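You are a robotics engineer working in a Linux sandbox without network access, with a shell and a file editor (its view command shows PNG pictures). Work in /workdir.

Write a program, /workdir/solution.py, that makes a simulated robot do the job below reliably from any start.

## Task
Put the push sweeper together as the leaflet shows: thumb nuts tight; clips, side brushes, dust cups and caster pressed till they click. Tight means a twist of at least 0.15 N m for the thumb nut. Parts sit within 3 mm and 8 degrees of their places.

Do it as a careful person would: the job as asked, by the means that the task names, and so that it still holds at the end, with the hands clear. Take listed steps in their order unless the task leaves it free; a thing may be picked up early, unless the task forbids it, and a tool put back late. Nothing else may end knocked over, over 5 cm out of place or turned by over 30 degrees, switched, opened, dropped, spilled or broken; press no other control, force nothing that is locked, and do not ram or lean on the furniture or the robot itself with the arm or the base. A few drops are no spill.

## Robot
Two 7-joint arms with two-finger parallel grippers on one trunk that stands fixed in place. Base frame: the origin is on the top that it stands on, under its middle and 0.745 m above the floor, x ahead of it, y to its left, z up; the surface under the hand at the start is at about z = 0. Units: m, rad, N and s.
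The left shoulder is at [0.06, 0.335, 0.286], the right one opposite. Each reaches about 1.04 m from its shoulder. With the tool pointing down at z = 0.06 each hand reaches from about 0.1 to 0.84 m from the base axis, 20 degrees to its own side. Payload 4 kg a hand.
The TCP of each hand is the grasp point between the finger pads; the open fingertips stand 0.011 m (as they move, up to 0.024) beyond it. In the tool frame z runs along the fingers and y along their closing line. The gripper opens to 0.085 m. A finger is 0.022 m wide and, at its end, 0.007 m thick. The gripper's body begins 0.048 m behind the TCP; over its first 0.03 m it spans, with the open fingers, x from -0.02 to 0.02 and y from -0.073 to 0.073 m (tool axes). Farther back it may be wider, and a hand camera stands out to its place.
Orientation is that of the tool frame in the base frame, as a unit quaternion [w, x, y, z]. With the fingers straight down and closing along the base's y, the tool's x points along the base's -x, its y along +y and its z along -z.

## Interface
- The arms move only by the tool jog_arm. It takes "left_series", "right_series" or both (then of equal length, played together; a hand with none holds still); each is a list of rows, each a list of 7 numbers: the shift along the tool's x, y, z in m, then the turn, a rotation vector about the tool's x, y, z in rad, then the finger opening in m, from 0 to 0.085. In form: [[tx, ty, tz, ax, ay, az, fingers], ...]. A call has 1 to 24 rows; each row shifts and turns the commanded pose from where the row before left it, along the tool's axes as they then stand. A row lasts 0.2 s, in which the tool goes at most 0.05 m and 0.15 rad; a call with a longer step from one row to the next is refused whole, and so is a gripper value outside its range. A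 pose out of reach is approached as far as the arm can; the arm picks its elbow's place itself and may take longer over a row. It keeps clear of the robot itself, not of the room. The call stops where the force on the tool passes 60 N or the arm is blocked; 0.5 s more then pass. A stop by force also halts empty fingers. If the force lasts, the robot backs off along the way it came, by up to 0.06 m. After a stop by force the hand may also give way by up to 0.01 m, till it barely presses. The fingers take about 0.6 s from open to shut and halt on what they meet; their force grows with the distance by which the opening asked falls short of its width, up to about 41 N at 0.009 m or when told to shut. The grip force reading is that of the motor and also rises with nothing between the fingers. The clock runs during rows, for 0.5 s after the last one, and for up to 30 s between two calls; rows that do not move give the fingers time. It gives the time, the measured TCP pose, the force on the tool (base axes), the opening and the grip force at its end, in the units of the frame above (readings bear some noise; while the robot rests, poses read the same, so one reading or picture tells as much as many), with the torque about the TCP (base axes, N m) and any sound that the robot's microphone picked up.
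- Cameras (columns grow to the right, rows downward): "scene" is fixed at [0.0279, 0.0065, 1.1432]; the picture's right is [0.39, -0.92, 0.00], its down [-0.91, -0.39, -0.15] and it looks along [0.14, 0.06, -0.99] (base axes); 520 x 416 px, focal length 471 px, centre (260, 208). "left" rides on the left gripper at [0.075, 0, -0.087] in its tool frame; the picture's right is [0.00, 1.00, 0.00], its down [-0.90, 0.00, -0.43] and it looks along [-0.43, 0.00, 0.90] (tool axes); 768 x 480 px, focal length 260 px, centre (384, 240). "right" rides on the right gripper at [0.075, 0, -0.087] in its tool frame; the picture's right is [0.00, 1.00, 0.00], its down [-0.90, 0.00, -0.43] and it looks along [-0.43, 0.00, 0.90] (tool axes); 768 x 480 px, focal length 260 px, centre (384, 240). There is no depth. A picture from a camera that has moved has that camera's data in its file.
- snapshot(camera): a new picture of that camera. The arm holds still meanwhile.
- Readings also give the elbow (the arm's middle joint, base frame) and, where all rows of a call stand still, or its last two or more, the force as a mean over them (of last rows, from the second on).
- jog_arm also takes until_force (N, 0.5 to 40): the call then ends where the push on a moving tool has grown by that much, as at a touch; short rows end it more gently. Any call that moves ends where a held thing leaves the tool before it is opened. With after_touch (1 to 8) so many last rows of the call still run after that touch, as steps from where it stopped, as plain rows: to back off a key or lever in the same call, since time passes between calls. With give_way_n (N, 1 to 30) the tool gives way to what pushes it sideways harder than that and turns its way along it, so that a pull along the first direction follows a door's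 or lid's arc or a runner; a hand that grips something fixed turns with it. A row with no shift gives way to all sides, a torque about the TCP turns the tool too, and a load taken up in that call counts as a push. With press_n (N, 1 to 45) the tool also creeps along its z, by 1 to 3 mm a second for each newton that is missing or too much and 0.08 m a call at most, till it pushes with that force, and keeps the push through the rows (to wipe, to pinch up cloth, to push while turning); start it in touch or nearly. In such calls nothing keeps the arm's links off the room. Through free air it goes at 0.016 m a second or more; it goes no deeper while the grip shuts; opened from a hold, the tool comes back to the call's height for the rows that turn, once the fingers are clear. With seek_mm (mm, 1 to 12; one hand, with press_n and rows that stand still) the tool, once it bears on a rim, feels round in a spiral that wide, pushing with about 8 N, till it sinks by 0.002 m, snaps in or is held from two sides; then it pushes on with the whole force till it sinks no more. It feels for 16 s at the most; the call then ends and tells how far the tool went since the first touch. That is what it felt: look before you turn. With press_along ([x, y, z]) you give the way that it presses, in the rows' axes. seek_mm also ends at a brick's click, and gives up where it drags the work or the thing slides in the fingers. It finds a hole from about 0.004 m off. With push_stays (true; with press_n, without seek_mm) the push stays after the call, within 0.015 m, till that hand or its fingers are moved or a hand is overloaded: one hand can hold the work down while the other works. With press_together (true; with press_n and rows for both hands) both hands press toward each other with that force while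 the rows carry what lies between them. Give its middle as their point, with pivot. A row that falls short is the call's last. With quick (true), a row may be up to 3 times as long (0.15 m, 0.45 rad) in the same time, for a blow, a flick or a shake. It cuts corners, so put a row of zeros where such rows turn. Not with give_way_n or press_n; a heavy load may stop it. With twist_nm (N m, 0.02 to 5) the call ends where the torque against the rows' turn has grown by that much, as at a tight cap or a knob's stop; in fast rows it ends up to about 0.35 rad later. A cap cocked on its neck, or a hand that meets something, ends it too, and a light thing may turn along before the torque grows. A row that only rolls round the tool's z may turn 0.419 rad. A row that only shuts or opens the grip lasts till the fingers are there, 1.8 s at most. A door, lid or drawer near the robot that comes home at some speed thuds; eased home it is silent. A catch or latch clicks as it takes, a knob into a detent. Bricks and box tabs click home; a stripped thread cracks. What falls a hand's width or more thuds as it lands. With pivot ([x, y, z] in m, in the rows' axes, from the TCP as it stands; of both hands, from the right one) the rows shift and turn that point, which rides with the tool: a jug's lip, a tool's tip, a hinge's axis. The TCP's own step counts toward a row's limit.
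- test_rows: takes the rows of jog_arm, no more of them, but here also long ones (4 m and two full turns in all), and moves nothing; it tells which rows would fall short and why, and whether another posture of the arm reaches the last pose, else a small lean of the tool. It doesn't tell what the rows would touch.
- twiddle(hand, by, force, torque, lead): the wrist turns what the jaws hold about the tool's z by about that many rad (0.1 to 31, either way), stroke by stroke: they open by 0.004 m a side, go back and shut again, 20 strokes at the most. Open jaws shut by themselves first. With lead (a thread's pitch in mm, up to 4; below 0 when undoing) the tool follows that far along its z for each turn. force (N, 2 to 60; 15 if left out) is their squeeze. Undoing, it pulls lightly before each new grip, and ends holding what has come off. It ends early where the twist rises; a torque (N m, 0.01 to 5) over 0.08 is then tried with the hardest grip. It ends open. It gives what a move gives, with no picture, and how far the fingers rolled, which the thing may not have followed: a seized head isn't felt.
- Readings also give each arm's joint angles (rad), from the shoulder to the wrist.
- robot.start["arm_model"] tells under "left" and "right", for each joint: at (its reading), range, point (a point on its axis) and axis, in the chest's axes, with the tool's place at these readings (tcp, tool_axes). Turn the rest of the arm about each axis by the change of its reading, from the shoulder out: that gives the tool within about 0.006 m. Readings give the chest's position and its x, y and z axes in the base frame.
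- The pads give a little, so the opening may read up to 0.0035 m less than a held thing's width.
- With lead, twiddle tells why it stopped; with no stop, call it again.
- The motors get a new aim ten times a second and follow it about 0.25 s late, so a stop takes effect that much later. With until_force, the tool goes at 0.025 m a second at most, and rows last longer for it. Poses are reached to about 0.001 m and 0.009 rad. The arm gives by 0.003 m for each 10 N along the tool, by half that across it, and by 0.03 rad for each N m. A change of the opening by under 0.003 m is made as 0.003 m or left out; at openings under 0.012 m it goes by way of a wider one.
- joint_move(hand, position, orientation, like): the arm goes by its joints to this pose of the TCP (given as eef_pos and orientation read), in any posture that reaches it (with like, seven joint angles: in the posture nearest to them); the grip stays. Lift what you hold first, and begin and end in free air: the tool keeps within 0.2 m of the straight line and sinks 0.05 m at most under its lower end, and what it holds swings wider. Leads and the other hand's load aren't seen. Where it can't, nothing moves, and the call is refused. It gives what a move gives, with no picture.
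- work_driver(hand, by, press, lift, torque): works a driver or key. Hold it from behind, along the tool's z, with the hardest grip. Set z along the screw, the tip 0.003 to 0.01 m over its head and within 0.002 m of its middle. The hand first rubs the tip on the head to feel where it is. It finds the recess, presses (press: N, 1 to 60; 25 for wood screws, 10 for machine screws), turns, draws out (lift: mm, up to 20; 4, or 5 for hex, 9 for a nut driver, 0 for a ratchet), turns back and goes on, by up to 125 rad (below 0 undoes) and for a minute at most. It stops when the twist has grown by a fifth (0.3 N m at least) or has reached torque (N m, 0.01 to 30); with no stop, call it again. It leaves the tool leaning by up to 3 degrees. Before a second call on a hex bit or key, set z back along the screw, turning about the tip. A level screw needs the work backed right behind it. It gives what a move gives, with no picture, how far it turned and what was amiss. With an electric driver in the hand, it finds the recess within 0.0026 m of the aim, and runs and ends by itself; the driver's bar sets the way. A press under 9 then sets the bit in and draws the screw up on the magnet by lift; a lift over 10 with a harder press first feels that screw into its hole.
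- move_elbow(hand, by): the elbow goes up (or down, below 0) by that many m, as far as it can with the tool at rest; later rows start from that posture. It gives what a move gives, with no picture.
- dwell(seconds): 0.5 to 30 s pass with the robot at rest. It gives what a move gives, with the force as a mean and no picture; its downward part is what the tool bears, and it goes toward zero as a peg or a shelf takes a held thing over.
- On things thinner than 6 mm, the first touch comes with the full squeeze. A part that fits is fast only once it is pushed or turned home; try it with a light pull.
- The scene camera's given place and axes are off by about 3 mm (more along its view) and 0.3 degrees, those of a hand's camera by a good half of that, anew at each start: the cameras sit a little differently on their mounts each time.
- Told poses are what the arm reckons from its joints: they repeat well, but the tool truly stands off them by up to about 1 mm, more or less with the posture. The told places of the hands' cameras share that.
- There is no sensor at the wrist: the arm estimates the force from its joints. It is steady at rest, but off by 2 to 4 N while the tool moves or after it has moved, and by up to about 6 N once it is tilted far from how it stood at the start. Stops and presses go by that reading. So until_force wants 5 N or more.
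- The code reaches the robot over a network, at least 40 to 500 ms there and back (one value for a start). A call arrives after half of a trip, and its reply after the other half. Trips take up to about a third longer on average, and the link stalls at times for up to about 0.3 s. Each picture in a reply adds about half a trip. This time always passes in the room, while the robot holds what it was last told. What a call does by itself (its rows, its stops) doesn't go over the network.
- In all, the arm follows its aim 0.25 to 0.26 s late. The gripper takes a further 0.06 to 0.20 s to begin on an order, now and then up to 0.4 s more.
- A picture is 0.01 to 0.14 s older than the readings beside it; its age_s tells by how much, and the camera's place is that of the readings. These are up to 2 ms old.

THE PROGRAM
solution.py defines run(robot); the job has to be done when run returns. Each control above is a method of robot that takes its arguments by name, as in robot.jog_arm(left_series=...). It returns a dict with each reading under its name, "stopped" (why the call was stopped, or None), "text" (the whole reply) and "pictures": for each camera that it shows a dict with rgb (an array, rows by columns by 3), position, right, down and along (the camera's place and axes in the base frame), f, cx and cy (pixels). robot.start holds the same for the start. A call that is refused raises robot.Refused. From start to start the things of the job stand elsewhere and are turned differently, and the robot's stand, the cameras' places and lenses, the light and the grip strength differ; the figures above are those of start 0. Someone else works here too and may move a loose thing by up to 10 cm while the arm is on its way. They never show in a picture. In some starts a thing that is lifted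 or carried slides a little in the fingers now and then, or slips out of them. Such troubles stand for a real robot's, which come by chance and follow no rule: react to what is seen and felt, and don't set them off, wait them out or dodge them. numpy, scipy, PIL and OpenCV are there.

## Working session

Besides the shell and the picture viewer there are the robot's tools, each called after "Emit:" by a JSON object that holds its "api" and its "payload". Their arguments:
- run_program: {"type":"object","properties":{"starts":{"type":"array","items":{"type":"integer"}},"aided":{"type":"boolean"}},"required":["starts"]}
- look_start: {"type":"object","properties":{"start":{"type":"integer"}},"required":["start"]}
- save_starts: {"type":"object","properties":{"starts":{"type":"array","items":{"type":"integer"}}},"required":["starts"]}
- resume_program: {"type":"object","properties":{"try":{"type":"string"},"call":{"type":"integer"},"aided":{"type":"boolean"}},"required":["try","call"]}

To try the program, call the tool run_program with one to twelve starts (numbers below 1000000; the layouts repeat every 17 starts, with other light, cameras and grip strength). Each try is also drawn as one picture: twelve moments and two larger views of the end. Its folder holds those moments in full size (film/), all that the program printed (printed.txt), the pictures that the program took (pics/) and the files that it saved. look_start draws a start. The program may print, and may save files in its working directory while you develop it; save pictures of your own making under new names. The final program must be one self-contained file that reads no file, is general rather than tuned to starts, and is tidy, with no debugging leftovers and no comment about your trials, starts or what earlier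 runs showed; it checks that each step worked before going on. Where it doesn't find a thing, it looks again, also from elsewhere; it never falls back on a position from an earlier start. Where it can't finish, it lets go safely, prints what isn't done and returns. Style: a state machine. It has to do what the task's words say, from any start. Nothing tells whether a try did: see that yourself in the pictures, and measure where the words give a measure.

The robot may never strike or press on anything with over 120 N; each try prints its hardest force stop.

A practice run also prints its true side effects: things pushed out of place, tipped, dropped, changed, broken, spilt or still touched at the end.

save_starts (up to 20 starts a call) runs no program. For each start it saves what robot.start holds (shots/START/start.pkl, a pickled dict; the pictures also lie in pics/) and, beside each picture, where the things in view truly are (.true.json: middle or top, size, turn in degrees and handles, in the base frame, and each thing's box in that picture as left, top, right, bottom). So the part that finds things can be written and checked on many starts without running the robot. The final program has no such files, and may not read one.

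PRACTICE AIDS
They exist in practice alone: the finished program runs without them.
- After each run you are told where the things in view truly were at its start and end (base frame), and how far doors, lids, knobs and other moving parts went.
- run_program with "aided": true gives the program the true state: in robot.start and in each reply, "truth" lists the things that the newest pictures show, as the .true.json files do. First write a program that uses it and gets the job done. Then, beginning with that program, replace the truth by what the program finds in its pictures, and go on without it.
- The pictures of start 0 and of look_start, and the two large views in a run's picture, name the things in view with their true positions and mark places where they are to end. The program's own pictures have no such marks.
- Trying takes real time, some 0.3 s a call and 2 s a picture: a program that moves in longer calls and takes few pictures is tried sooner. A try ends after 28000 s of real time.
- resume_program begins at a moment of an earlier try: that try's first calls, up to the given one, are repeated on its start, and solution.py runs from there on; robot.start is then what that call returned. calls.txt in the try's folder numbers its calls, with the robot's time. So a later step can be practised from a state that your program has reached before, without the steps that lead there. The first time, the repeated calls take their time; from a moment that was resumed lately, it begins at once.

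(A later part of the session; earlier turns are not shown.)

```bash
cd /workdir; cat src/h_motion.py
```

```text
# ---------------------------------------------------------------- moving the arms

class Setback(Exception):
    """A step did not go as planned; the job takes stock and tries again."""


class Slip(Setback):
    """A part has left the fingers."""


class Refusal(Setback):
    """The robot has refused a call."""


class Room:
    """Where it is safe to move. Walls are not seen: they are taken to stand clear of everything that is."""

    WAYS = circle(1, sides=48)

    def __init__(self):
        self.bounds = np.full(len(self.WAYS), -math.inf)
        self.shell = self.leaflet = None
        self.parts, self.stands = [], []
        self.open_places = {kind: list(kind.places) for kind in KINDS}
        self.on_table = np.zeros((0, 2))
        self.heard_click = False

    @property
    def wanted(self):
        """The kinds that are still to be fitted, in the leaflet's order."""
        return [kind for kind in KINDS if self.open_places[kind]]

    @property
    def loose(self):
        return [part for part in self.parts if not part.fitted]

    @property
    def fitted(self):
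        """The parts in the shell, whose own frames are given in the shell's."""
        return [part.at(self.shell.frame @ part.frame) for part in self.parts if part.fitted]

    def widen(self, points, radii):
        reached = np.atleast_2d(points)[:, :2] @ self.WAYS.T + np.reshape(radii, (-1, 1))
        self.bounds = np.maximum(self.bounds, reached.max(0))

    def wall_gap(self, points):
        return (self.bounds - points[..., :2] @ self.WAYS.T).min(-1)

    def fixtures(self):
        return [POLE] + [self.leaflet] * (self.leaflet is not None)

    def lying_about(self):
        """The loose parts that there is good reason to believe in, and their stands."""
        parts = [part for part in self.loose if part.is_sure or part.evidence > 0.2]
        return parts + [part.stand for part in parts if part.stand and part.is_sure] + self.stands

    def clutter(self):
        """The shell as a block, and the parts that lie about."""
        return self.lying_about() + ([Thing(SHELL_BULK, self.shell.frame)] if self.shell else [])

    def obstacles(self, but=None):
        """All that is on the table, in its true shape."""
        return [thing for thing in self.lying_about() if thing is not but] + [self.shell] + self.fitted


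class Arm:
    """One arm with its gripper and camera."""

    def __init__(self, robot, side, room):
        self.robot, self.side, self.room = robot, side, room
        self.chain = Chain(robot.start, side)
        self.reading, self.other = robot.start, None
        self.mount, self.calibrated = np.eye(4), False
        self.camera_offsets = []                        # of the camera's told place from where the tool's puts it
        self.aim, self.grip = self.tool, FULL_OPEN      # what the arm and the fingers were last told
        self.load = None                                # the part in the fingers, in the tool's frame
        self.parked = False
        self.chance = np.random.default_rng(0)

    # ---- readings

    @property
    def tool(self):
        w, x, y, z = self.reading[self.side + "_orientation"]
        return pose(self.reading[self.side + "_eef_pos"], Rotation.from_quat([x, y, z, w]).as_matrix())

    @property
    def posture(self):
        return np.array(self.reading[self.side + "_joint angles"], float)

    @property
    def opening(self):
        return float(np.clip(self.reading[self.side + "_width"], 0, FULL_OPEN))

    @property
    def force(self):
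        return np.array(self.reading[self.side + "_wrist_force"], float)

    @property
    def twist(self):
        """The torque that holds the tool back from rolling forward."""
        return -float(self.tool[:3, 2] @ self.reading[self.side + "_moment"])

    @property
    def level_axes(self):
        """Along the pads, across them and upward."""
        across = self.tool[:3, 1]
        up = unit(EZ - across * across[2])
        return np.c_[np.cross(across, up), across, up]

    @property
    def carried(self):
        return self.load.at(self.tool @ self.load.frame)

    def call(self, control, aim=None, **arguments):
        """Works a control; aim is the pose that it leaves the arm with, where that is known."""
        try:
            reply = getattr(self.robot, control)(**arguments)
        except self.robot.Refused as refusal:
            raise Refusal(f"{control} was refused: {refusal}") from refusal
        self.reading = self.other.reading = {**self.reading, **reply}
        self.aim = self.tool if aim is None or reply["stopped"] else aim
        self.room.heard_click |= bool(re.search("heard:.*(snap|click)", reply["text"]))
        if self.load and ("left the tool" in str(reply["stopped"]) or self.opening < 2 * MM):
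            load, self.load = self.load, None
            raise Slip(f"the {load.kind.name} has slipped out")
        return reply

    # ---- the body as an obstacle

    def body(self):
        return self.chain.limbs(self.posture) + [Thing(hand_shape(round(self.opening / MM)), self.tool)]

    def blockers(self, posture, tool, opening, with_other=True):
        """What may stand in the way of this hand's camera."""
        own = [Thing(hand_shape(round(opening / MM)), tool), self.chain.limbs(posture)[0], self.chain.column()]
        return own + [self.other.chain.column()] + self.other.body() * with_other + self.room.fixtures()

    def view_of(self, picture):
        """A view whose place is reckoned as the tool's is, so that the two are off in the same way."""
        self.camera_offsets.append(picture["position"] - apply(self.tool, CAMERA[:3, 3]))
        picture = {**picture, "position": picture["position"] - np.mean(self.camera_offsets, 0)}
        return View(picture, self.mount, self.blockers(self.posture, self.tool, self.opening))

    def look(self):
        return self.view_of(self.call("snapshot", self.aim, camera=self.side)["pictures"][self.side])

    def clearance(self, postures, opening, things, load=None, with_other=True):
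        """For each posture: the gap to the walls, to the robot and fixtures, and to the table and these things."""
        centres, radii = self.chain.beads(postures, opening)
        if load is not None:
            tools = self.chain.forward(postures)[1]
            points = apply(load.frame, load.shape.points[::1 + len(load.shape.points) // 60])
            centres = np.concatenate([centres, points @ tools[:, :3, :3].transpose(0, 2, 1) + tools[:, None, :3, 3]], 1)
            radii = np.r_[radii, np.zeros(len(points))]

        def gap(obstacles, first=0):
            points = centres[:, first:].reshape(-1, 3)
            least = np.min([t.distance(points, 0.09) for t in obstacles] or [np.ones(len(points))], 0)
            return (least.reshape(len(postures), -1) - radii[first:]).min(1)

        upper, hand = slice(0, Chain.UPPER_BEADS), slice(Chain.LIMB_BEADS, None)
        folded = norm(centres[:, upper, None] - centres[:, None, hand]) - radii[upper, None] - radii[hand]
        other = [self.other.chain.column()] + (self.other.bulk() if with_other else [self.other.chain.raised_arm()])
        robot = np.min([folded.min((1, 2)), gap([self.chain.column()], Chain.UPPER_BEADS),
                        gap(other + self.room.fixtures())], 0)
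        table = np.minimum((centres[..., 2] - radii).min(1), gap(things, Chain.LIMB_BEADS))
        return (self.room.wall_gap(centres) - radii).min(1), robot, table

    def bulk(self):
        return self.chain.limbs(self.posture) + [Thing(HAND_BULK, self.tool)]

    def margin(self, postures, with_other=True, daring=0.0):
        """By how much each posture is clear enough to pass through."""
        opening = self.opening if self.load else max(self.opening, self.grip)
        walls, robot, table = self.clearance(postures, opening, self.room.clutter(), self.load, with_other)
        return np.min([walls + 2 * daring, robot - 0.015 + daring, table - 0.012 + 0.5 * daring], 0)

    def strain(self, tools, opening, things):
        """How near each pose comes to the joints' limits and to obstacles; infinite where it can't be taken."""
        postures, slack = self.chain.solve(tools)
        cost, reached = np.full(len(tools), math.inf), slack > 0.05
        if reached.any():
            walls, robot, table = self.clearance(postures[reached], opening, things, with_other=False)
            gaps = np.array([(slack[reached] - 0.05) / 0.25, (walls + 0.012) / 0.05, (robot - 0.006) / 0.03, table / 0.004])
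            nearness = np.maximum(1 - gaps, 0) ** 2
            cost[reached] = np.where(gaps.min(0) > 0, np.array([0.3, 1, 1, 1]) @ nearness, math.inf)
        return cost + 0.4 * norm((tools[:, :3, 3] - self.chain.shoulder)[:, :2]) ** 2

    # ---- long moves, by the joints

    def postures_about(self, middle, count, radii, heights, tilt):
        """Postures, and their poses, with the tool more or less downward, drawn from all round a point."""
        draw = self.chance.uniform
        heading, yaw, out = draw(-math.pi, math.pi, count), draw(-math.pi, math.pi, count), draw(*radii, count)
        tools = np.tile(np.eye(4), (count, 1, 1))
        tools[:, :3, :3] = Rotation.from_euler("ZY", np.c_[yaw, draw(-tilt, tilt, count)]).as_matrix() @ DOWN
        tools[:, :3, 3] = np.c_[middle[0] + out * np.cos(heading), middle[1] + out * np.sin(heading), draw(*heights, count)]
        postures, slack = self.chain.solve(tools)
        return postures[slack > 0.1], tools[slack > 0.1]

    def route(self, goal, daring):
        """Postures that lead to the goal by straight moves of the joints, or None."""
        ends = np.array([self.posture, goal])
        needed = min(0, self.margin(ends, daring=daring).min() - 0.002)

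        def span(a, b):
            return norm((b - a) * (0.5, 0.6, 0.4, 0.5, 0.25, 0.25, 0.12))

        def is_free(a, b):
            return all(self.margin(np.linspace(a, b, 3 + int(span(a, b) / step)), daring=daring).min() >= needed
                       for step in (0.08, 0.012))

        if is_free(*ends):
            return [goal]
        tools = self.chain.forward(ends)[1]
        raised, slack = self.chain.solve(np.array([shifted(tool, EZ * up) for tool in tools for up in (0.02, 0.06, 0.15)]))
        upright = ends * (1, 0.15, 1, 1, 1, 1, 1)
        stops = np.vstack([upright, upright + upright[:, [2]] * (1, 0, -1, 0, 0, 0, 0), raised[slack > 0],
                           np.repeat(ends, 40, 0) + self.chance.normal(0, 0.25, (80, 7)) * (1, 1, 0, 1, 1, 1, 1),
                           self.postures_about(self.chain.shoulder, 600, (0.15, 0.6), (0.1, 0.5), 0.4)[0]])
        stops = stops[((stops > self.chain.limits[:, 0] + 0.05) & (stops < self.chain.limits[:, 1] - 0.05)).all(1)]
        stops = stops[self.margin(stops, daring=daring) >= needed]
        stops = np.vstack([ends, stops[np.argsort(span(ends[0], stops) + span(stops, goal))[:150]]])
        lengths, known = span(stops[:, None], stops) + 0.1, {(0, 1): False}
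        lengths[0, 1] = lengths[1, 0] = 0
        while len(known) < 250:
            before, path = dijkstra(lengths, indices=1, return_predecessors=True)[1], [0]
            if before[0] < 0:
                break
            while path[-1] != 1:
                path.append(before[path[-1]])
            for a, b in zip(path, path[1:]):
                if (a, b) not in known:
                    known[a, b] = known[b, a] = is_free(stops[a], stops[b])
                    lengths[a, b] = lengths[b, a] = 0.5 * lengths[a, b] * known[a, b]
                if not known[a, b]:
                    break
            else:
                return list(stops[path[1:]])
        return None

    def legs(self, start, end):
        """Splits a move of the joints until the tool keeps near the straight line in each leg."""
        path = self.chain.forward(np.linspace(start, end, 9))[1][:, :3, 3]
        strays = norm(path - np.linspace(path[0], path[-1], 9)).max() > 0.12
        sinks = path[:, 2].min() < min(path[0, 2], path[-1, 2]) - 0.025
        middle = (start + end) / 2
        return self.legs(start, middle) + self.legs(middle, end) if strays or sinks else [end]

    def swing(self, posture, tool):
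        """One leg of a long move; where the robot refuses it, rows follow the same path."""
        x, y, z, w = Rotation.from_matrix(tool[:3, :3]).as_quat().tolist()
        try:
            stopped = self.call("joint_move", tool, hand=self.side, position=tool[:3, 3].tolist(),
                                orientation=[w, x, y, z], like=posture.tolist())["stopped"]
        except Refusal:
            dbg('REFUSED', self.side, self.posture, posture, tool[:3, 3], 'other', self.other.posture, self.clearance(np.linspace(self.posture, posture, 9), self.opening, []))
            if np.abs(posture - self.posture).max() < 0.3:
                return self.slide(tool)
            halfway = (self.posture + posture) / 2
            self.swing(halfway, self.chain.forward(halfway[None])[1][0])
            return self.swing(posture, tool)
        if stopped:
            raise Setback(f"the {self.side} arm was {stopped}")

    def travel(self, tool):
        """Goes to a far pose of the tool, round whatever is in the way."""
        goal = self.chain.solve(tool[None])[0][0]
        if np.abs(goal - self.posture).max() < 0.01:
            return
        route = self.route(goal, 0) or self.route(goal, 0.006) or self.route(goal, 0.012)
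        if route is None:
            raise Setback(f"the {self.side} arm finds no free way")
        self.parked = False
        legs = [leg for a, b in zip([self.posture] + route, route) for leg in self.legs(a, b)]
        for leg, frame in zip(legs, [*self.chain.forward(np.array(legs))[1][:-1], tool]):
            self.swing(leg, frame)

    def park(self, tools=()):
        """Folds the arm up high, out of the way of the other one and of these poses of its tool."""
        postures = self.other.chain.solve(np.reshape(tools, (-1, 4, 4)))[0] if len(tools) else self.other.posture[None]
        if len(tools) > 1:
            postures = np.linspace(postures[0], postures[-1], 7)
        centres, radii = self.other.chain.beads(postures, FULL_OPEN)

        def room_left(posture, tool):
            bulk = self.chain.limbs(posture) + [Thing(HAND_BULK, tool)]
            return min((thing.distance(centres.reshape(-1, 3), 0.2).reshape(len(postures), -1) - radii).min()
                       for thing in bulk)

        if self.parked and room_left(self.posture, self.tool) > 0.05:
            return
        headings = np.sign(self.chain.shoulder[1]) * np.arange(-165, 166, 15) * DEG
        spots = np.array([flat_pose(*self.chain.shoulder[:2], heading) @ pose((0.23, 0, 0.5), turn(EZ * math.pi) @ DOWN)
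                          for heading in headings])
        stands = self.chain.solve(spots)[0]
        merits = [10 * min(margin, 0) + min(room_left(posture, tool), 0.12) - 0.01 * abs(heading - 0.3 * headings[-1] / 3)
                  for margin, posture, tool, heading in zip(self.margin(stands), stands, spots, headings)]
        self.travel(spots[np.argmax(merits)])
        self.parked = True

    # ---- short moves, along straight lines

    def jog(self, rows, **options):
        aim = self.aim
        for row in rows:
            aim = aim @ pose(row[:3], turn(row[3:]))
        series = {self.side + "_series": [[*map(float, row), self.grip] for row in rows]}
        self.parked = False
        return self.call("jog_arm", None if "press_n" in options else aim, **series, **options)

    def step(self, target, pace):
        """Tells the tool to go straight to a pose, by so much in each row."""
        shift, spin = apply(inverse(self.aim), target[:3, 3]), turn_of(inverse(self.aim) @ target)
        count = int(np.clip(math.ceil(max(norm(shift) / pace, norm(spin) / 0.1)), 1, 24))
        stopped = self.jog([np.r_[turn(-spin * k / count) @ shift, spin] / count for k in range(count)])["stopped"]
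        if stopped:
            raise Setback(f"the {self.side} arm was {stopped}")

    def slide(self, target, pace=0.012):
        """Goes straight to a pose, through free air."""
        self.step(target, pace)
        if self.tool[2, 3] < target[2, 3] - 2 * MM:         # after a push, the arm's own aim lies deeper than the tool
            self.aim = self.tool
            self.step(target, pace)
        if norm(self.tool[:3, 3] - target[:3, 3]) > 5 * MM:
            self.aim = self.tool
            raise Setback(f"the {self.side} hand falls short of its aim")

    def sink(self, target, up=EZ):
        """Comes down to a pose in short steps, as far as nothing is in the way; tells whether it got there."""
        unloaded, depth = self.force, (self.aim[:3, 3] - target[:3, 3]) @ up
        for height in np.linspace(depth, 0, max(math.ceil(depth / (3.8 * MM)), 1) + 1)[1:]:
            self.step(shifted(target, up * height), 2 * MM)
            lag = (self.tool[:3, 3] - self.aim[:3, 3]) @ up
            if lag > 1.3 * MM and (self.force - unloaded) @ up > 3.5 or lag > 3.5 * MM:
                dbg('    blocked', round(lag / MM, 1), self.force - unloaded, 'to go', round(norm(target[:3, 3] - self.tool[:3, 3]) / MM, 1))
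                self.step(shifted(self.aim, up * lag), 2 * MM)
                return False
        return True

    def push_down(self, force, rows=np.zeros((10, 6)), **options):
        return self.jog(rows, press_n=force, press_along=(-self.aim[2, :3]).tolist(), **options)

        self.grip = float(np.clip(opening, 0, FULL_OPEN))
        if abs(self.opening - self.grip) > 1.5 * MM:
            self.jog(np.zeros((1, 6)))
```

```bash
cd /workdir; cat src/i_plan.py src/j_scout.py
```

```text
# ---------------------------------------------------------------- choosing an arm and a grasp

CARRY_HEIGHT = 0.074
WIDE_PLAY, CLOSE_PLAY = 5 * MM, 2 * MM
SECOND_TRIP = 1.0
STARTING_STEPS = 12             # the steps of ROUND through which a nut is turned onto its thread in one grip


def rise_of(thing):
    """How far a thing has to be lifted to pass over all the others."""
    return max(CARRY_HEIGHT - thing.corners[:, 2].min(), 0.03)


def backed_off(tools, rise):
    """The poses from which open fingers come down: straight above, but in the plane of their pads."""
    way = EZ - tools[..., :3, 1] * tools[..., 2:3, 1]
    result = tools.copy()
    result[..., :3, 3] += way * rise / np.maximum(way[..., 2:], 0.5)
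    return result


def poise(tools, openings, weight):
    """The cost of the tool's lean, for rows of poses with one opening each; infinite where it meets the table."""
    lean, slant = np.arccos(np.clip(-tools[..., 2, 2], -1, 1)), np.abs(tools[..., 2, 1])
    cost = np.where((lean < 72 * DEG) & (slant < 0.6), weight * lean ** 2 + 5 * slant ** 2, math.inf)
    for opening in np.unique(openings):
        beads, chosen = hand_beads(round(opening / MM)), np.isfinite(cost) & (openings == opening)[:, None]
        heights = (tools[chosen][:, 2, :3] @ beads[:, :3].T + tools[chosen][:, 2, 3:] - beads[:, 3]).min(1)
        cost[chosen] += np.where(heights > 0.7 * MM, np.maximum(1 - heights / (3 * MM), 0), math.inf)
    return cost


@lru_cache(maxsize=None)
def landings(kind):
    """The ways to set a part down: its frames when it is let go, those in which it then rests, and their costs."""
    ways = (EX,) if kind.spins is ROUND else (EX, -EX, EY, -EY)
    choices = [(rest, rest, 3.0 + order if order else 0.0) for order, rest in enumerate(kind.rests)]
    choices += [(spun(way * angle * DEG) @ kind.rests[0], kind.rests[0], 1.5 * angle / max(kind.rights_itself, 30))
                for angle in range(10, kind.rights_itself + 1, 10) for way in ways]
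    frames, rests, costs = zip(*((frame @ spin, rest @ spin, cost) for frame, rest, cost in choices for spin in kind.spins))
    frames = [shifted(frame, -EZ * apply(frame, kind.shape.corners)[:, 2].min()) for frame in frames]
    return np.array(frames), np.array(rests), np.array(costs)


@dataclass(eq=False)
class Plan:
    """One trip of one part."""
    arm: Arm
    part: Part
    grasp: np.ndarray           # the tool in the part's frame
    width: float
    goal: np.ndarray            # the part's frame at the end, in the shell's frame if it goes to a place
    cost: float
    place: np.ndarray = None
    play: float = WIDE_PLAY     # between the part and each open finger, where it is taken


def cheapest(plans):
    return min((plan for plan in plans if plan and math.isfinite(plan.cost)), key=lambda plan: plan.cost, default=None)


class Planner:
    """Finds the easiest way to bring a part to a place, by way of a spot on the table where that helps."""

    def __init__(self, room, arms):
        self.room, self.arms = room, arms
        self.failures = []

    def shun(self, arm, tool):
        """Makes poses like this one dearer from now on."""
        self.failures.append((arm, tool))

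    def costs(self, arm, tools, openings, rise, things, weight):
        """The cost of coming down to each pose; the rows of poses have one opening each."""
        cost = poise(tools, openings, weight)
        for tool in [tool for failed, tool in self.failures if failed is arm]:
            near = norm(tools[..., :3, 3] - tool[:3, 3]) < 0.04
            cost += near * (0.3 + 1.5 * (np.sum(tools[..., :3, :3] * tool[:3, :3], (-2, -1)) > 2.6))
        for (height, share), opening in itertools.product(((0, 1), (0.012, 0), (rise, 1)), np.unique(openings)):
            usable = np.isfinite(cost) & (openings == opening)[:, None]
            strain = arm.strain(backed_off(tools[usable], height), opening, things)
            cost[usable] += strain if share else np.where(np.isfinite(strain), 0, math.inf)
        return cost

    def taking(self, arm, part, grasps, play, others):
        """The cost of each grasp (row) in each of its turns (column) on a part that lies so."""
        tools = part.frame @ part.kind.spins @ grasps.frames[:, None]
        return self.costs(arm, tools, grasps.widths + 2 * play, rise_of(part), others + [part], 1.5)

    def can_take(self, plan):
        """Whether the planned grasp is still free."""
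        part, opening = plan.part, np.array([plan.width + 2 * plan.play])
        return math.isfinite(self.costs(plan.arm, (part.frame @ plan.grasp)[None, None], opening, rise_of(part),
                                        self.room.obstacles(part) + [part], 0)[0, 0])

    def placing(self, arm, kind, grasps, place, others):
        """The same for a part in its place."""
        there = Thing(kind.shape, self.room.shell.frame @ place)
        tools = there.frame @ kind.spins @ grasps.frames[:, None]
        cost = self.costs(arm, tools, grasps.widths + 2 * CLOSE_PLAY, rise_of(there), others, 6)
        return np.mean([np.roll(cost, steps, 1) for steps in range(1 + STARTING_STEPS * (kind is NUT))], 0)

    def pressing(self, arm, part):
        """The pose in which shut fingers bear on the top of a part, or None."""
        grasps = from_above(0, part.shape.high[2] / MM)
        tools = (part.frame @ ROUND @ grasps.frames[:, None]).reshape(1, -1, 4, 4)
        cost = self.costs(arm, tools, np.zeros(1), 0.04, self.room.obstacles(), 10)[0]
        cost += 0.1 * (3 - np.sum(tools[0, :, :3, :3] * arm.tool[:3, :3], (1, 2)))
        return tools[0, cost.argmin()] if np.isfinite(cost).any() else None

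    def best(self, parts, places, may_stage=True):
        """The next trip toward putting one of the parts into one of the places, or None."""
        kind = parts[0].kind
        placings = [(arm, place, self.placing(arm, kind, kind.grasps, place, self.room.obstacles()))
                    for arm in self.arms for place in places]
        least = min(placing.min() for _, _, placing in placings)
        for play, grasps in itertools.product((WIDE_PLAY, CLOSE_PLAY), (kind.grasps, kind.pinches)):
            plan = cheapest(self.direct(part, placings, play, self.room.obstacles(part)) for part in parts if part.is_upright)
            if plan and (plan.cost < least + SECOND_TRIP + 0.8 or not may_stage):
                return plan
            staged = [self.staging(arm, part, grasps, play, placings) for part in parts for arm in self.arms
                      if part.is_upright or grasps is kind.pinches]
            plan = cheapest([plan] + staged)
            if plan:
                return plan
        return None

    def direct(self, part, placings, play, others):
        """The best trip from where a part stands straight to a place."""
        kind, plans = part.kind, []
        takings = {arm: self.taking(arm, part, kind.grasps, play, others) for arm in self.arms}
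        for arm, place, placing in placings:
            costs = takings[arm].min(1) + placing.min(1)
            row = costs.argmin()
            first, last = kind.spins[takings[arm][row].argmin()], kind.spins[placing[row].argmin()]
            plans.append(Plan(arm, part, first @ kind.grasps.frames[row], kind.grasps.widths[row],
                              place @ last @ inverse(first), costs[row], place, play))
        return cheapest(plans)

    def staging(self, arm, part, grasps, play, placings):
        """The best trip of this arm that leaves the part lying better than it does."""
        taking = self.taking(arm, part, grasps, play, self.room.obstacles(part))
        rows = np.flatnonzero(np.isfinite(taking.min(1)))
        holds = Grasps(part.kind.spins[taking.argmin(1)] @ grasps.frames, grasps.widths)[rows]
        plan = self.setting_down(arm, part, holds, taking.min(1)[rows], placings) if len(rows) else None
        return plan and replace(plan, play=play)

    def setting_down(self, arm, part, holds, so_far, placings=()):
        """The best of these holds, with a spot and a way to put the part on the table."""
        frames, rests, extra = landings(part.kind)
        others, spots = self.room.obstacles(part), self.free_spots(part)
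        openings = holds.widths + 2 * WIDE_PLAY
        rough = so_far[:, None] + extra + poise(frames @ holds.frames[:, None], openings, 1.5)
        rows, columns = np.unravel_index(np.argsort(rough, None), rough.shape)
        firsts = np.sort(np.unique(rows * 100 + np.round(extra[columns] * 10), return_index=True)[1])[:12]
        rows, columns = rows[firsts], columns[firsts]
        goals = spots @ frames[columns, None]
        costs = self.costs(arm, goals @ holds.frames[rows, None], openings[rows], CARRY_HEIGHT, others, 1.5)
        costs += (so_far[rows] + extra[columns] + SECOND_TRIP)[:, None]
        plans = []
        for spot in np.argsort(costs.min(0))[::1 if part.kind.spins is not ROUND else 3][:16]:
            k = costs[:, spot].argmin()
            if not costs[k, spot] + 1 < min([plan.cost for plan in plans], default=math.inf):
                break
            staged = Part(part.shape, spots[spot] @ rests[columns[k]], part.kind)
            onward = self.direct(staged, placings, WIDE_PLAY, others) if placings and staged.is_upright else None
            plans.append(Plan(arm, part, holds.frames[rows[k]], holds.widths[rows[k]], goals[k, spot],
                              costs[k, spot] + (min(onward.cost, 4) if onward else 4 * bool(placings))))
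        return cheapest(plans)

    def free_spots(self, part):
        """Frames, turned every way, on free spots of the table that both arms reach well."""
        room, cells = self.room, table_grid(0.02)[0]
        hull = ConvexHull(room.on_table).equations
        cells = cells[(cells[:, :2] @ hull[:, :2].T + hull[:, 2]).max(1) < -0.5 * part.shape.radius]
        things = [t for t in room.clutter() + room.fixtures() if t is not part] + [a.chain.column() for a in self.arms]
        gaps = np.min([t.distance(cells + EZ * 0.002, 0.2) for t in things], 0) - part.shape.radius
        reaches = np.abs([norm((cells - arm.chain.shoulder)[:, :2]) - 0.43 for arm in self.arms])
        costs = reaches.max(0) + 0.5 * reaches.min(0) + 4 * np.maximum(0.045 - gaps, 0) + 100 * (gaps < 0.012)
        spots = []
        while not spots or len(spots) < 7 * 12 and costs.min() < 100:
            cell = cells[costs.argmin()]
            costs[norm(cells - cell) < 0.09] = math.inf
            spots += [flat_pose(*cell[:2], yaw) for yaw in np.arange(0, 360, 30) * DEG]
        return np.array(spots)

    def onward(self, plan, places):
        """A new goal for the part in the fingers: one of the places if that can be, else the table."""
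        arm, kind = plan.arm, plan.part.kind
        hold, plans = Grasps(inverse(arm.load.frame)[None], np.array([plan.width])), []
        for place in places:
            costs = self.placing(arm, kind, hold, place, self.room.obstacles())[0]
            plans.append(replace(plan, goal=place @ kind.spins[costs.argmin()], cost=costs.min(), place=place))
        return cheapest(plans) or self.setting_down(arm, plan.part, hold, np.zeros(1))


# ---------------------------------------------------------------- keeping track of what is on the table

SEEN_IN_PASSING = leeway((10, 10, 0.7), (0.25, 0.25, 10))
ELBOW_ROOM, LEAST_ROOM = 0.105, 0.06


class Scout:
    """Looks round with the hands' cameras and keeps the room's list of things up to date."""

    def __init__(self, room, arms):
        self.room, self.arms = room, arms
        self.cells = table_grid(0.03)[0]
        self.unseen = np.zeros(len(self.cells))
        self.surroundings = ELBOW_ROOM
        self.dismissed = []

    def stake_out(self, thing, radius):
        """A thing shows that there is table under it and room about it."""
        self.room.widen(thing.centre if isinstance(thing, Part) else thing.corners, radius)
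        self.room.on_table = np.vstack([self.room.on_table, thing.corners[::7, :2]])

    # ---- what one view tells

    def track_shell(self, view, others=()):
        """Fits the shell to the view; False if the view should show it there and doesn't."""
        shell, hiding = self.room.shell, self.room.fitted + list(others)
        shell = shell.at(flat_pose(*shell.frame[:2, 3], yaw_of(shell.frame)))
        share = view.shows(apply(shell.frame, SHELL.points[::20]), others).mean()
        if share < 0.05:
            return True

        def fitted_from(frame):
            return refit(view, shell.at(frame), leeway((5, 5, 0), (0, 0, 2)), SEEN_IN_PASSING, others=hiding)

        frame, agreement = fitted_from(shell.frame)
        if agreement < 0.55 and share > 0.15:
            guesses = [sweep(view, shell, np.arange(-8, 8.1) * DEG, SWEEP_REACH, hiding)]
            guesses += [find_shell([view])[0]] if agreement < 0.35 and share > 0.4 else []
            moved, better = max(map(fitted_from, guesses), key=lambda result: result[1])
            frame, agreement = (moved, better) if better > agreement + 0.05 else (frame, agreement)
        if agreement > 0.35:
            self.room.shell = shell.at(frame)
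        dbg('  shell', round(share, 2), round(agreement, 2), off(frame, shell.frame)) if agreement < 0.55 or norm(frame - shell.frame)[:3].max() > 0.02 else 0
        return agreement > 0.35 or share < 0.15

    def notice(self, view, held=()):
        """Takes in all that a view shows; gives the score of each part that is in it."""
        room = self.room
        self.track_shell(view, held)
        finder = Finder(view, [Thing(SHELL_BULK, room.shell.frame), *held], room.wanted)
        scores = {}
        for sighting in filter(self.is_likely, finder.parts(room.loose)):
            part = self.take_in(sighting, view.eye)
            if part:
                scores[part] = sighting.score
        for part in room.loose:
            if part not in scores and finder.misses(part):
                dbg('  missed', part.kind.name, part.centre, round(part.evidence, 2))
                room.parts.remove(part)
            elif part in scores and part.is_sure:
                self.stake_out(part, self.surroundings)
        self.unseen[self.covered_by(view)] *= 0.1
        dbg('  notice', [f'{p.kind.name[:7]}{s:.2f}' + '^' * (not p.is_upright) for p, s in scores.items()])
        return scores

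    def is_likely(self, part):
        foot = part.centre[None] * (1, 1, 0) + EZ * MM
        things = self.room.fixtures() + [arm.chain.column() for arm in self.arms] + self.room.stands * (not part.kind.perch)
        return all(thing.distance(foot)[0] > 0 for thing in things)

    def take_in(self, new, eye):
        """Merges a sighting with what is known to lie there; gives the part that it stands for, if any."""
        rivals = [old for old in self.room.loose if old.overlaps(new)]
        part = max((old for old in rivals if old.kind is new.kind), key=lambda old: old.trust, default=new)
        if any(old is not part and (old.studied or old.trust + 0.3 * old.evidence > new.trust + 0.3 * part.evidence)
               for old in rivals):
            return None
        self.room.parts = [old for old in self.room.parts if old not in rivals] + [part]
        if all(norm(eye - other) > 0.03 for other in part.eyes):
            part.evidence = min(part.evidence + max(new.score - new.kind.doubt, 0), 1)
            part.eyes += (eye,)
        shift, twist = part.offset_from(new.frame)
        is_near = new.seen_from < 0.3
        if part.studied and not (is_near and shift > 7 * MM and new.score > new.kind.doubt + 0.15):
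            return part
        if twist > 25 * DEG and 0.7 * part.trust < new.trust < part.trust / 0.7:
            part.evidence = min(part.evidence, 0.3)
        if is_near or new.trust > part.trust:
            part.move_to(new.frame)
            part.score, part.seen_from, part.studied, part.askew = new.score, new.seen_from, False, False
        return part

    # ---- looking for things

    def covered_by(self, viewpoint):
        """The cells of the table that a camera sees well."""
        distances = norm(self.cells - viewpoint.eye)
        seen = (distances < 0.5) & (viewpoint.eye[2] > 0.6 * distances) & (self.unseen > 0)
        seen[seen] = viewpoint.shows(self.cells[seen], [Thing(SHELL_BULK, self.room.shell.frame)], 0.015)
        return seen

    def doubt(self, around, spread):
        """Marks the table about a point as wanting a look."""
        cells, room = self.cells, self.room
        near = np.min([norm((cells - arm.chain.shoulder)[:, :2]) for arm in self.arms], 0) < 0.8
        free = np.all([thing.distance(cells + EZ * 0.01) > 0.01 for thing in room.fixtures() + room.clutter()], 0)
        before = apply(inverse(room.leaflet.frame), cells)[:, 0] < 0.2
        want = np.exp(-(norm((cells - around)[:, :2]) / spread) ** 2) * near * free * before
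        self.unseen = np.maximum(self.unseen, want * (want > 0.1))

    def best_view(self, arms, draw, merit):
        """Takes a picture from the best of the postures that are drawn for these arms."""
        choices = []
        for arm in arms:
            postures, tools = draw(arm)
            free = arm.margin(postures, with_other=False) > 0 if len(postures) else []
            for posture, tool in zip(postures[free][:80], tools[free]):
                viewpoint = Viewpoint(tool @ CAMERA, arm.blockers(posture, tool, FULL_OPEN, with_other=False))
                effort = 0.4 * arm.parked + 0.03 * np.abs(posture - arm.posture).max()
                choices.append((merit(viewpoint) * (1 - effort), arm, tool))
        if not choices:
            raise Setback("there is no room to take a look")
        _, arm, tool = max(choices, key=lambda choice: choice[0])
        arm.other.park([tool])
        arm.grip = FULL_OPEN
        arm.travel(tool)
        arm.set_grip(FULL_OPEN)
        return arm.look()

    def look_round(self, arms=None):
        """Takes in the view that shows most of what has not been seen."""
        self.notice(self.best_view(
            arms or self.arms, lambda arm: arm.postures_about(arm.chain.shoulder, 1800, (0.15, 0.6), (0.2, 0.3), 0.5),
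            lambda viewpoint: self.unseen @ self.covered_by(viewpoint)))

    def views_of(self, point, spread, count=3):
        """Near views of what lies about a point, from different sides."""
        probes, views = point + lattice((spread, spread, 0), spread / 2), []
        hiding = [thing for thing in self.room.obstacles() if thing.distance(point[None])[0] > 5 * MM]

        def merit(viewpoint):
            novelty = min([angle_between(view.eye - point, viewpoint.eye - point) for view in views] + [50 * DEG])
            steepness = min(unit(viewpoint.eye - point)[2], 0.85)
            shown = viewpoint.shows(probes, hiding, 6 * MM).mean()
            return (shown * steepness) ** 2 * (novelty + 0.1) / max(norm(viewpoint.eye - point), 0.19 + spread / 2)

        for _ in range(count):
            views.append(self.best_view(
                self.arms, lambda arm: arm.postures_about(point, 700, (0, 0.22), (0.08, 0.18), 0.45), merit))
            self.track_shell(views[-1])
        return views

    def accept(self, part):
        """Enters a part that has been found in several views, unless it shows too poorly."""
        dbg('  located', part.kind.name, round(part.score, 2), part.centre, 'up', part.frame[2, :3], 'askew' * part.askew)
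        if part.score < max(part.kind.doubt - 0.1, 0.3) or any(
                old.kind is part.kind and old.overlaps(part) for old in self.room.fitted):
            return False
        part.evidence = 0.5
        self.room.parts = [old for old in self.room.parts if old.fitted or old.studied or not old.overlaps(part)] + [part]
        self.stake_out(part, self.surroundings)
        return True

    def study(self, part):
        """Settles from several sides what a part is, and how it lies."""
        room, kind = self.room, part.kind
        views = self.views_of(part.centre, 0.7 * part.shape.radius)
        room.parts.remove(part)
        others = [thing for thing in room.obstacles() if thing.distance(part.centre[None], 0.15)[0] < 0.15]
        alike = [k for k in room.wanted if k is kind or {k, kind} == {SMALL_GEAR, CASTER}]
        found = max((Locator(k, views, others).at_rest(part.centre) for k in alike), key=lambda p: p.score)
        if found.score < 0.5 and any(thing.distance(found.corners).min() < 8 * MM for thing in others):
            leaning = Locator(kind, views, others).askew(part.centre + lattice((0.025, 0.025, 0.02), 4 * MM))
            found = leaning if leaning.score > found.score + 0.08 else found
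        if not self.accept(found):
            self.dismissed.append(part)
            for view in views:
                self.notice(view)

    def rummage(self, kind, point, spread):
        """Looks for a part that may have come to lie on other things or in the shell."""
        point = point * (1, 1, 0) + EZ * 0.03
        views = self.views_of(point, 0.7 * spread, 4)
        others = [thing for thing in self.room.obstacles() if thing.distance(point[None], 0.3)[0] < 2 * spread]
        found = Locator(kind, views, others).askew(point + lattice((spread, spread, 0.025), 5 * MM))
        if not self.accept(found):
            for view in views:
                self.notice(view)

    def at_place(self, part, views):
        """The part as the views show it at or straight above the place where it is meant to be, or None."""
        kind, hiding = part.kind, self.room.fitted + [self.room.shell]
        half = min(kind.entry, 10 * MM) / 2
        raised = part.at(shifted(part.frame, EZ * (half - MM)))
        outlines = [Outline(view, raised, hiding) for view in views]
        spans = np.r_[0, 0, half + MM, 0, 0, min(kind.period / 2, 0.3) * (kind.spins is ROUND)]
        frames = [settle(outlines, part.at(start), leeway((0.5, 0.5, 3), (2, 2, 5)), reaches=(3, 2, 2))
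                  for start in [part.frame] + [outline.search(raised, spans) for outline in outlines]]
        agreements = [np.mean([outline.agreement(frame) for outline in outlines]) for frame in frames]
        best = np.argmax(np.add(agreements, 0.03 * (np.arange(len(frames)) == 0)))
        found = replace(part, frame=frames[best], score=agreements[best], evidence=0.5, studied=True)
        dbg('  placed', kind.name, len(views), np.round(agreements, 2), off(found.frame, part.frame))
        return found if found.score > 0.4 and found.height_over(part.frame) is not None else None

    def calibrate(self, arm):
        """Finds how the camera sits on its hand, by looking at the shell from all sides."""
        room, views = self.room, []
        for height, heading in ((0.16, 0), (0.1, 90), (0.16, 180), (0.1, 270)):
            tools = np.array([room.shell.frame @ flat_pose(x, y, (heading + off) * DEG) @ pose((0.02, 0, height), DOWN)
                              for x, y in ((0, 0), (0, 0.07), (0, -0.07), (0.07, 0), (-0.07, 0))
                              for off in (0, -20, 20, -40, 40)])
            postures, slack = arm.chain.solve(tools)
            usable = (slack > 0.1) & (arm.margin(postures, with_other=False) > 0)
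            if usable.any():
                arm.other.park([tools[usable.argmax()]])
                arm.travel(tools[usable.argmax()])
                views.append(arm.look())
        if len(views) < 2:
            raise Setback(f"the {arm.side} hand can't get over the shell")
        frame, mount = find_shell(views)[0], arm.mount
        for _ in range(2):
            mount, frame, agreement = calibrate(views, Thing(SHELL, frame), mount)
        dbg('calibrated', arm.side, len(views), (mount[:3, 3] / MM).round(2), (turn_of(mount) / MM).round(1), round(agreement, 2))
        room.shell = Thing(SHELL, frame)
        if agreement < 0.35:
            raise Setback(f"the {arm.side} camera's views of the shell don't agree")
        arm.mount, arm.calibrated = mount, True
        return views
```

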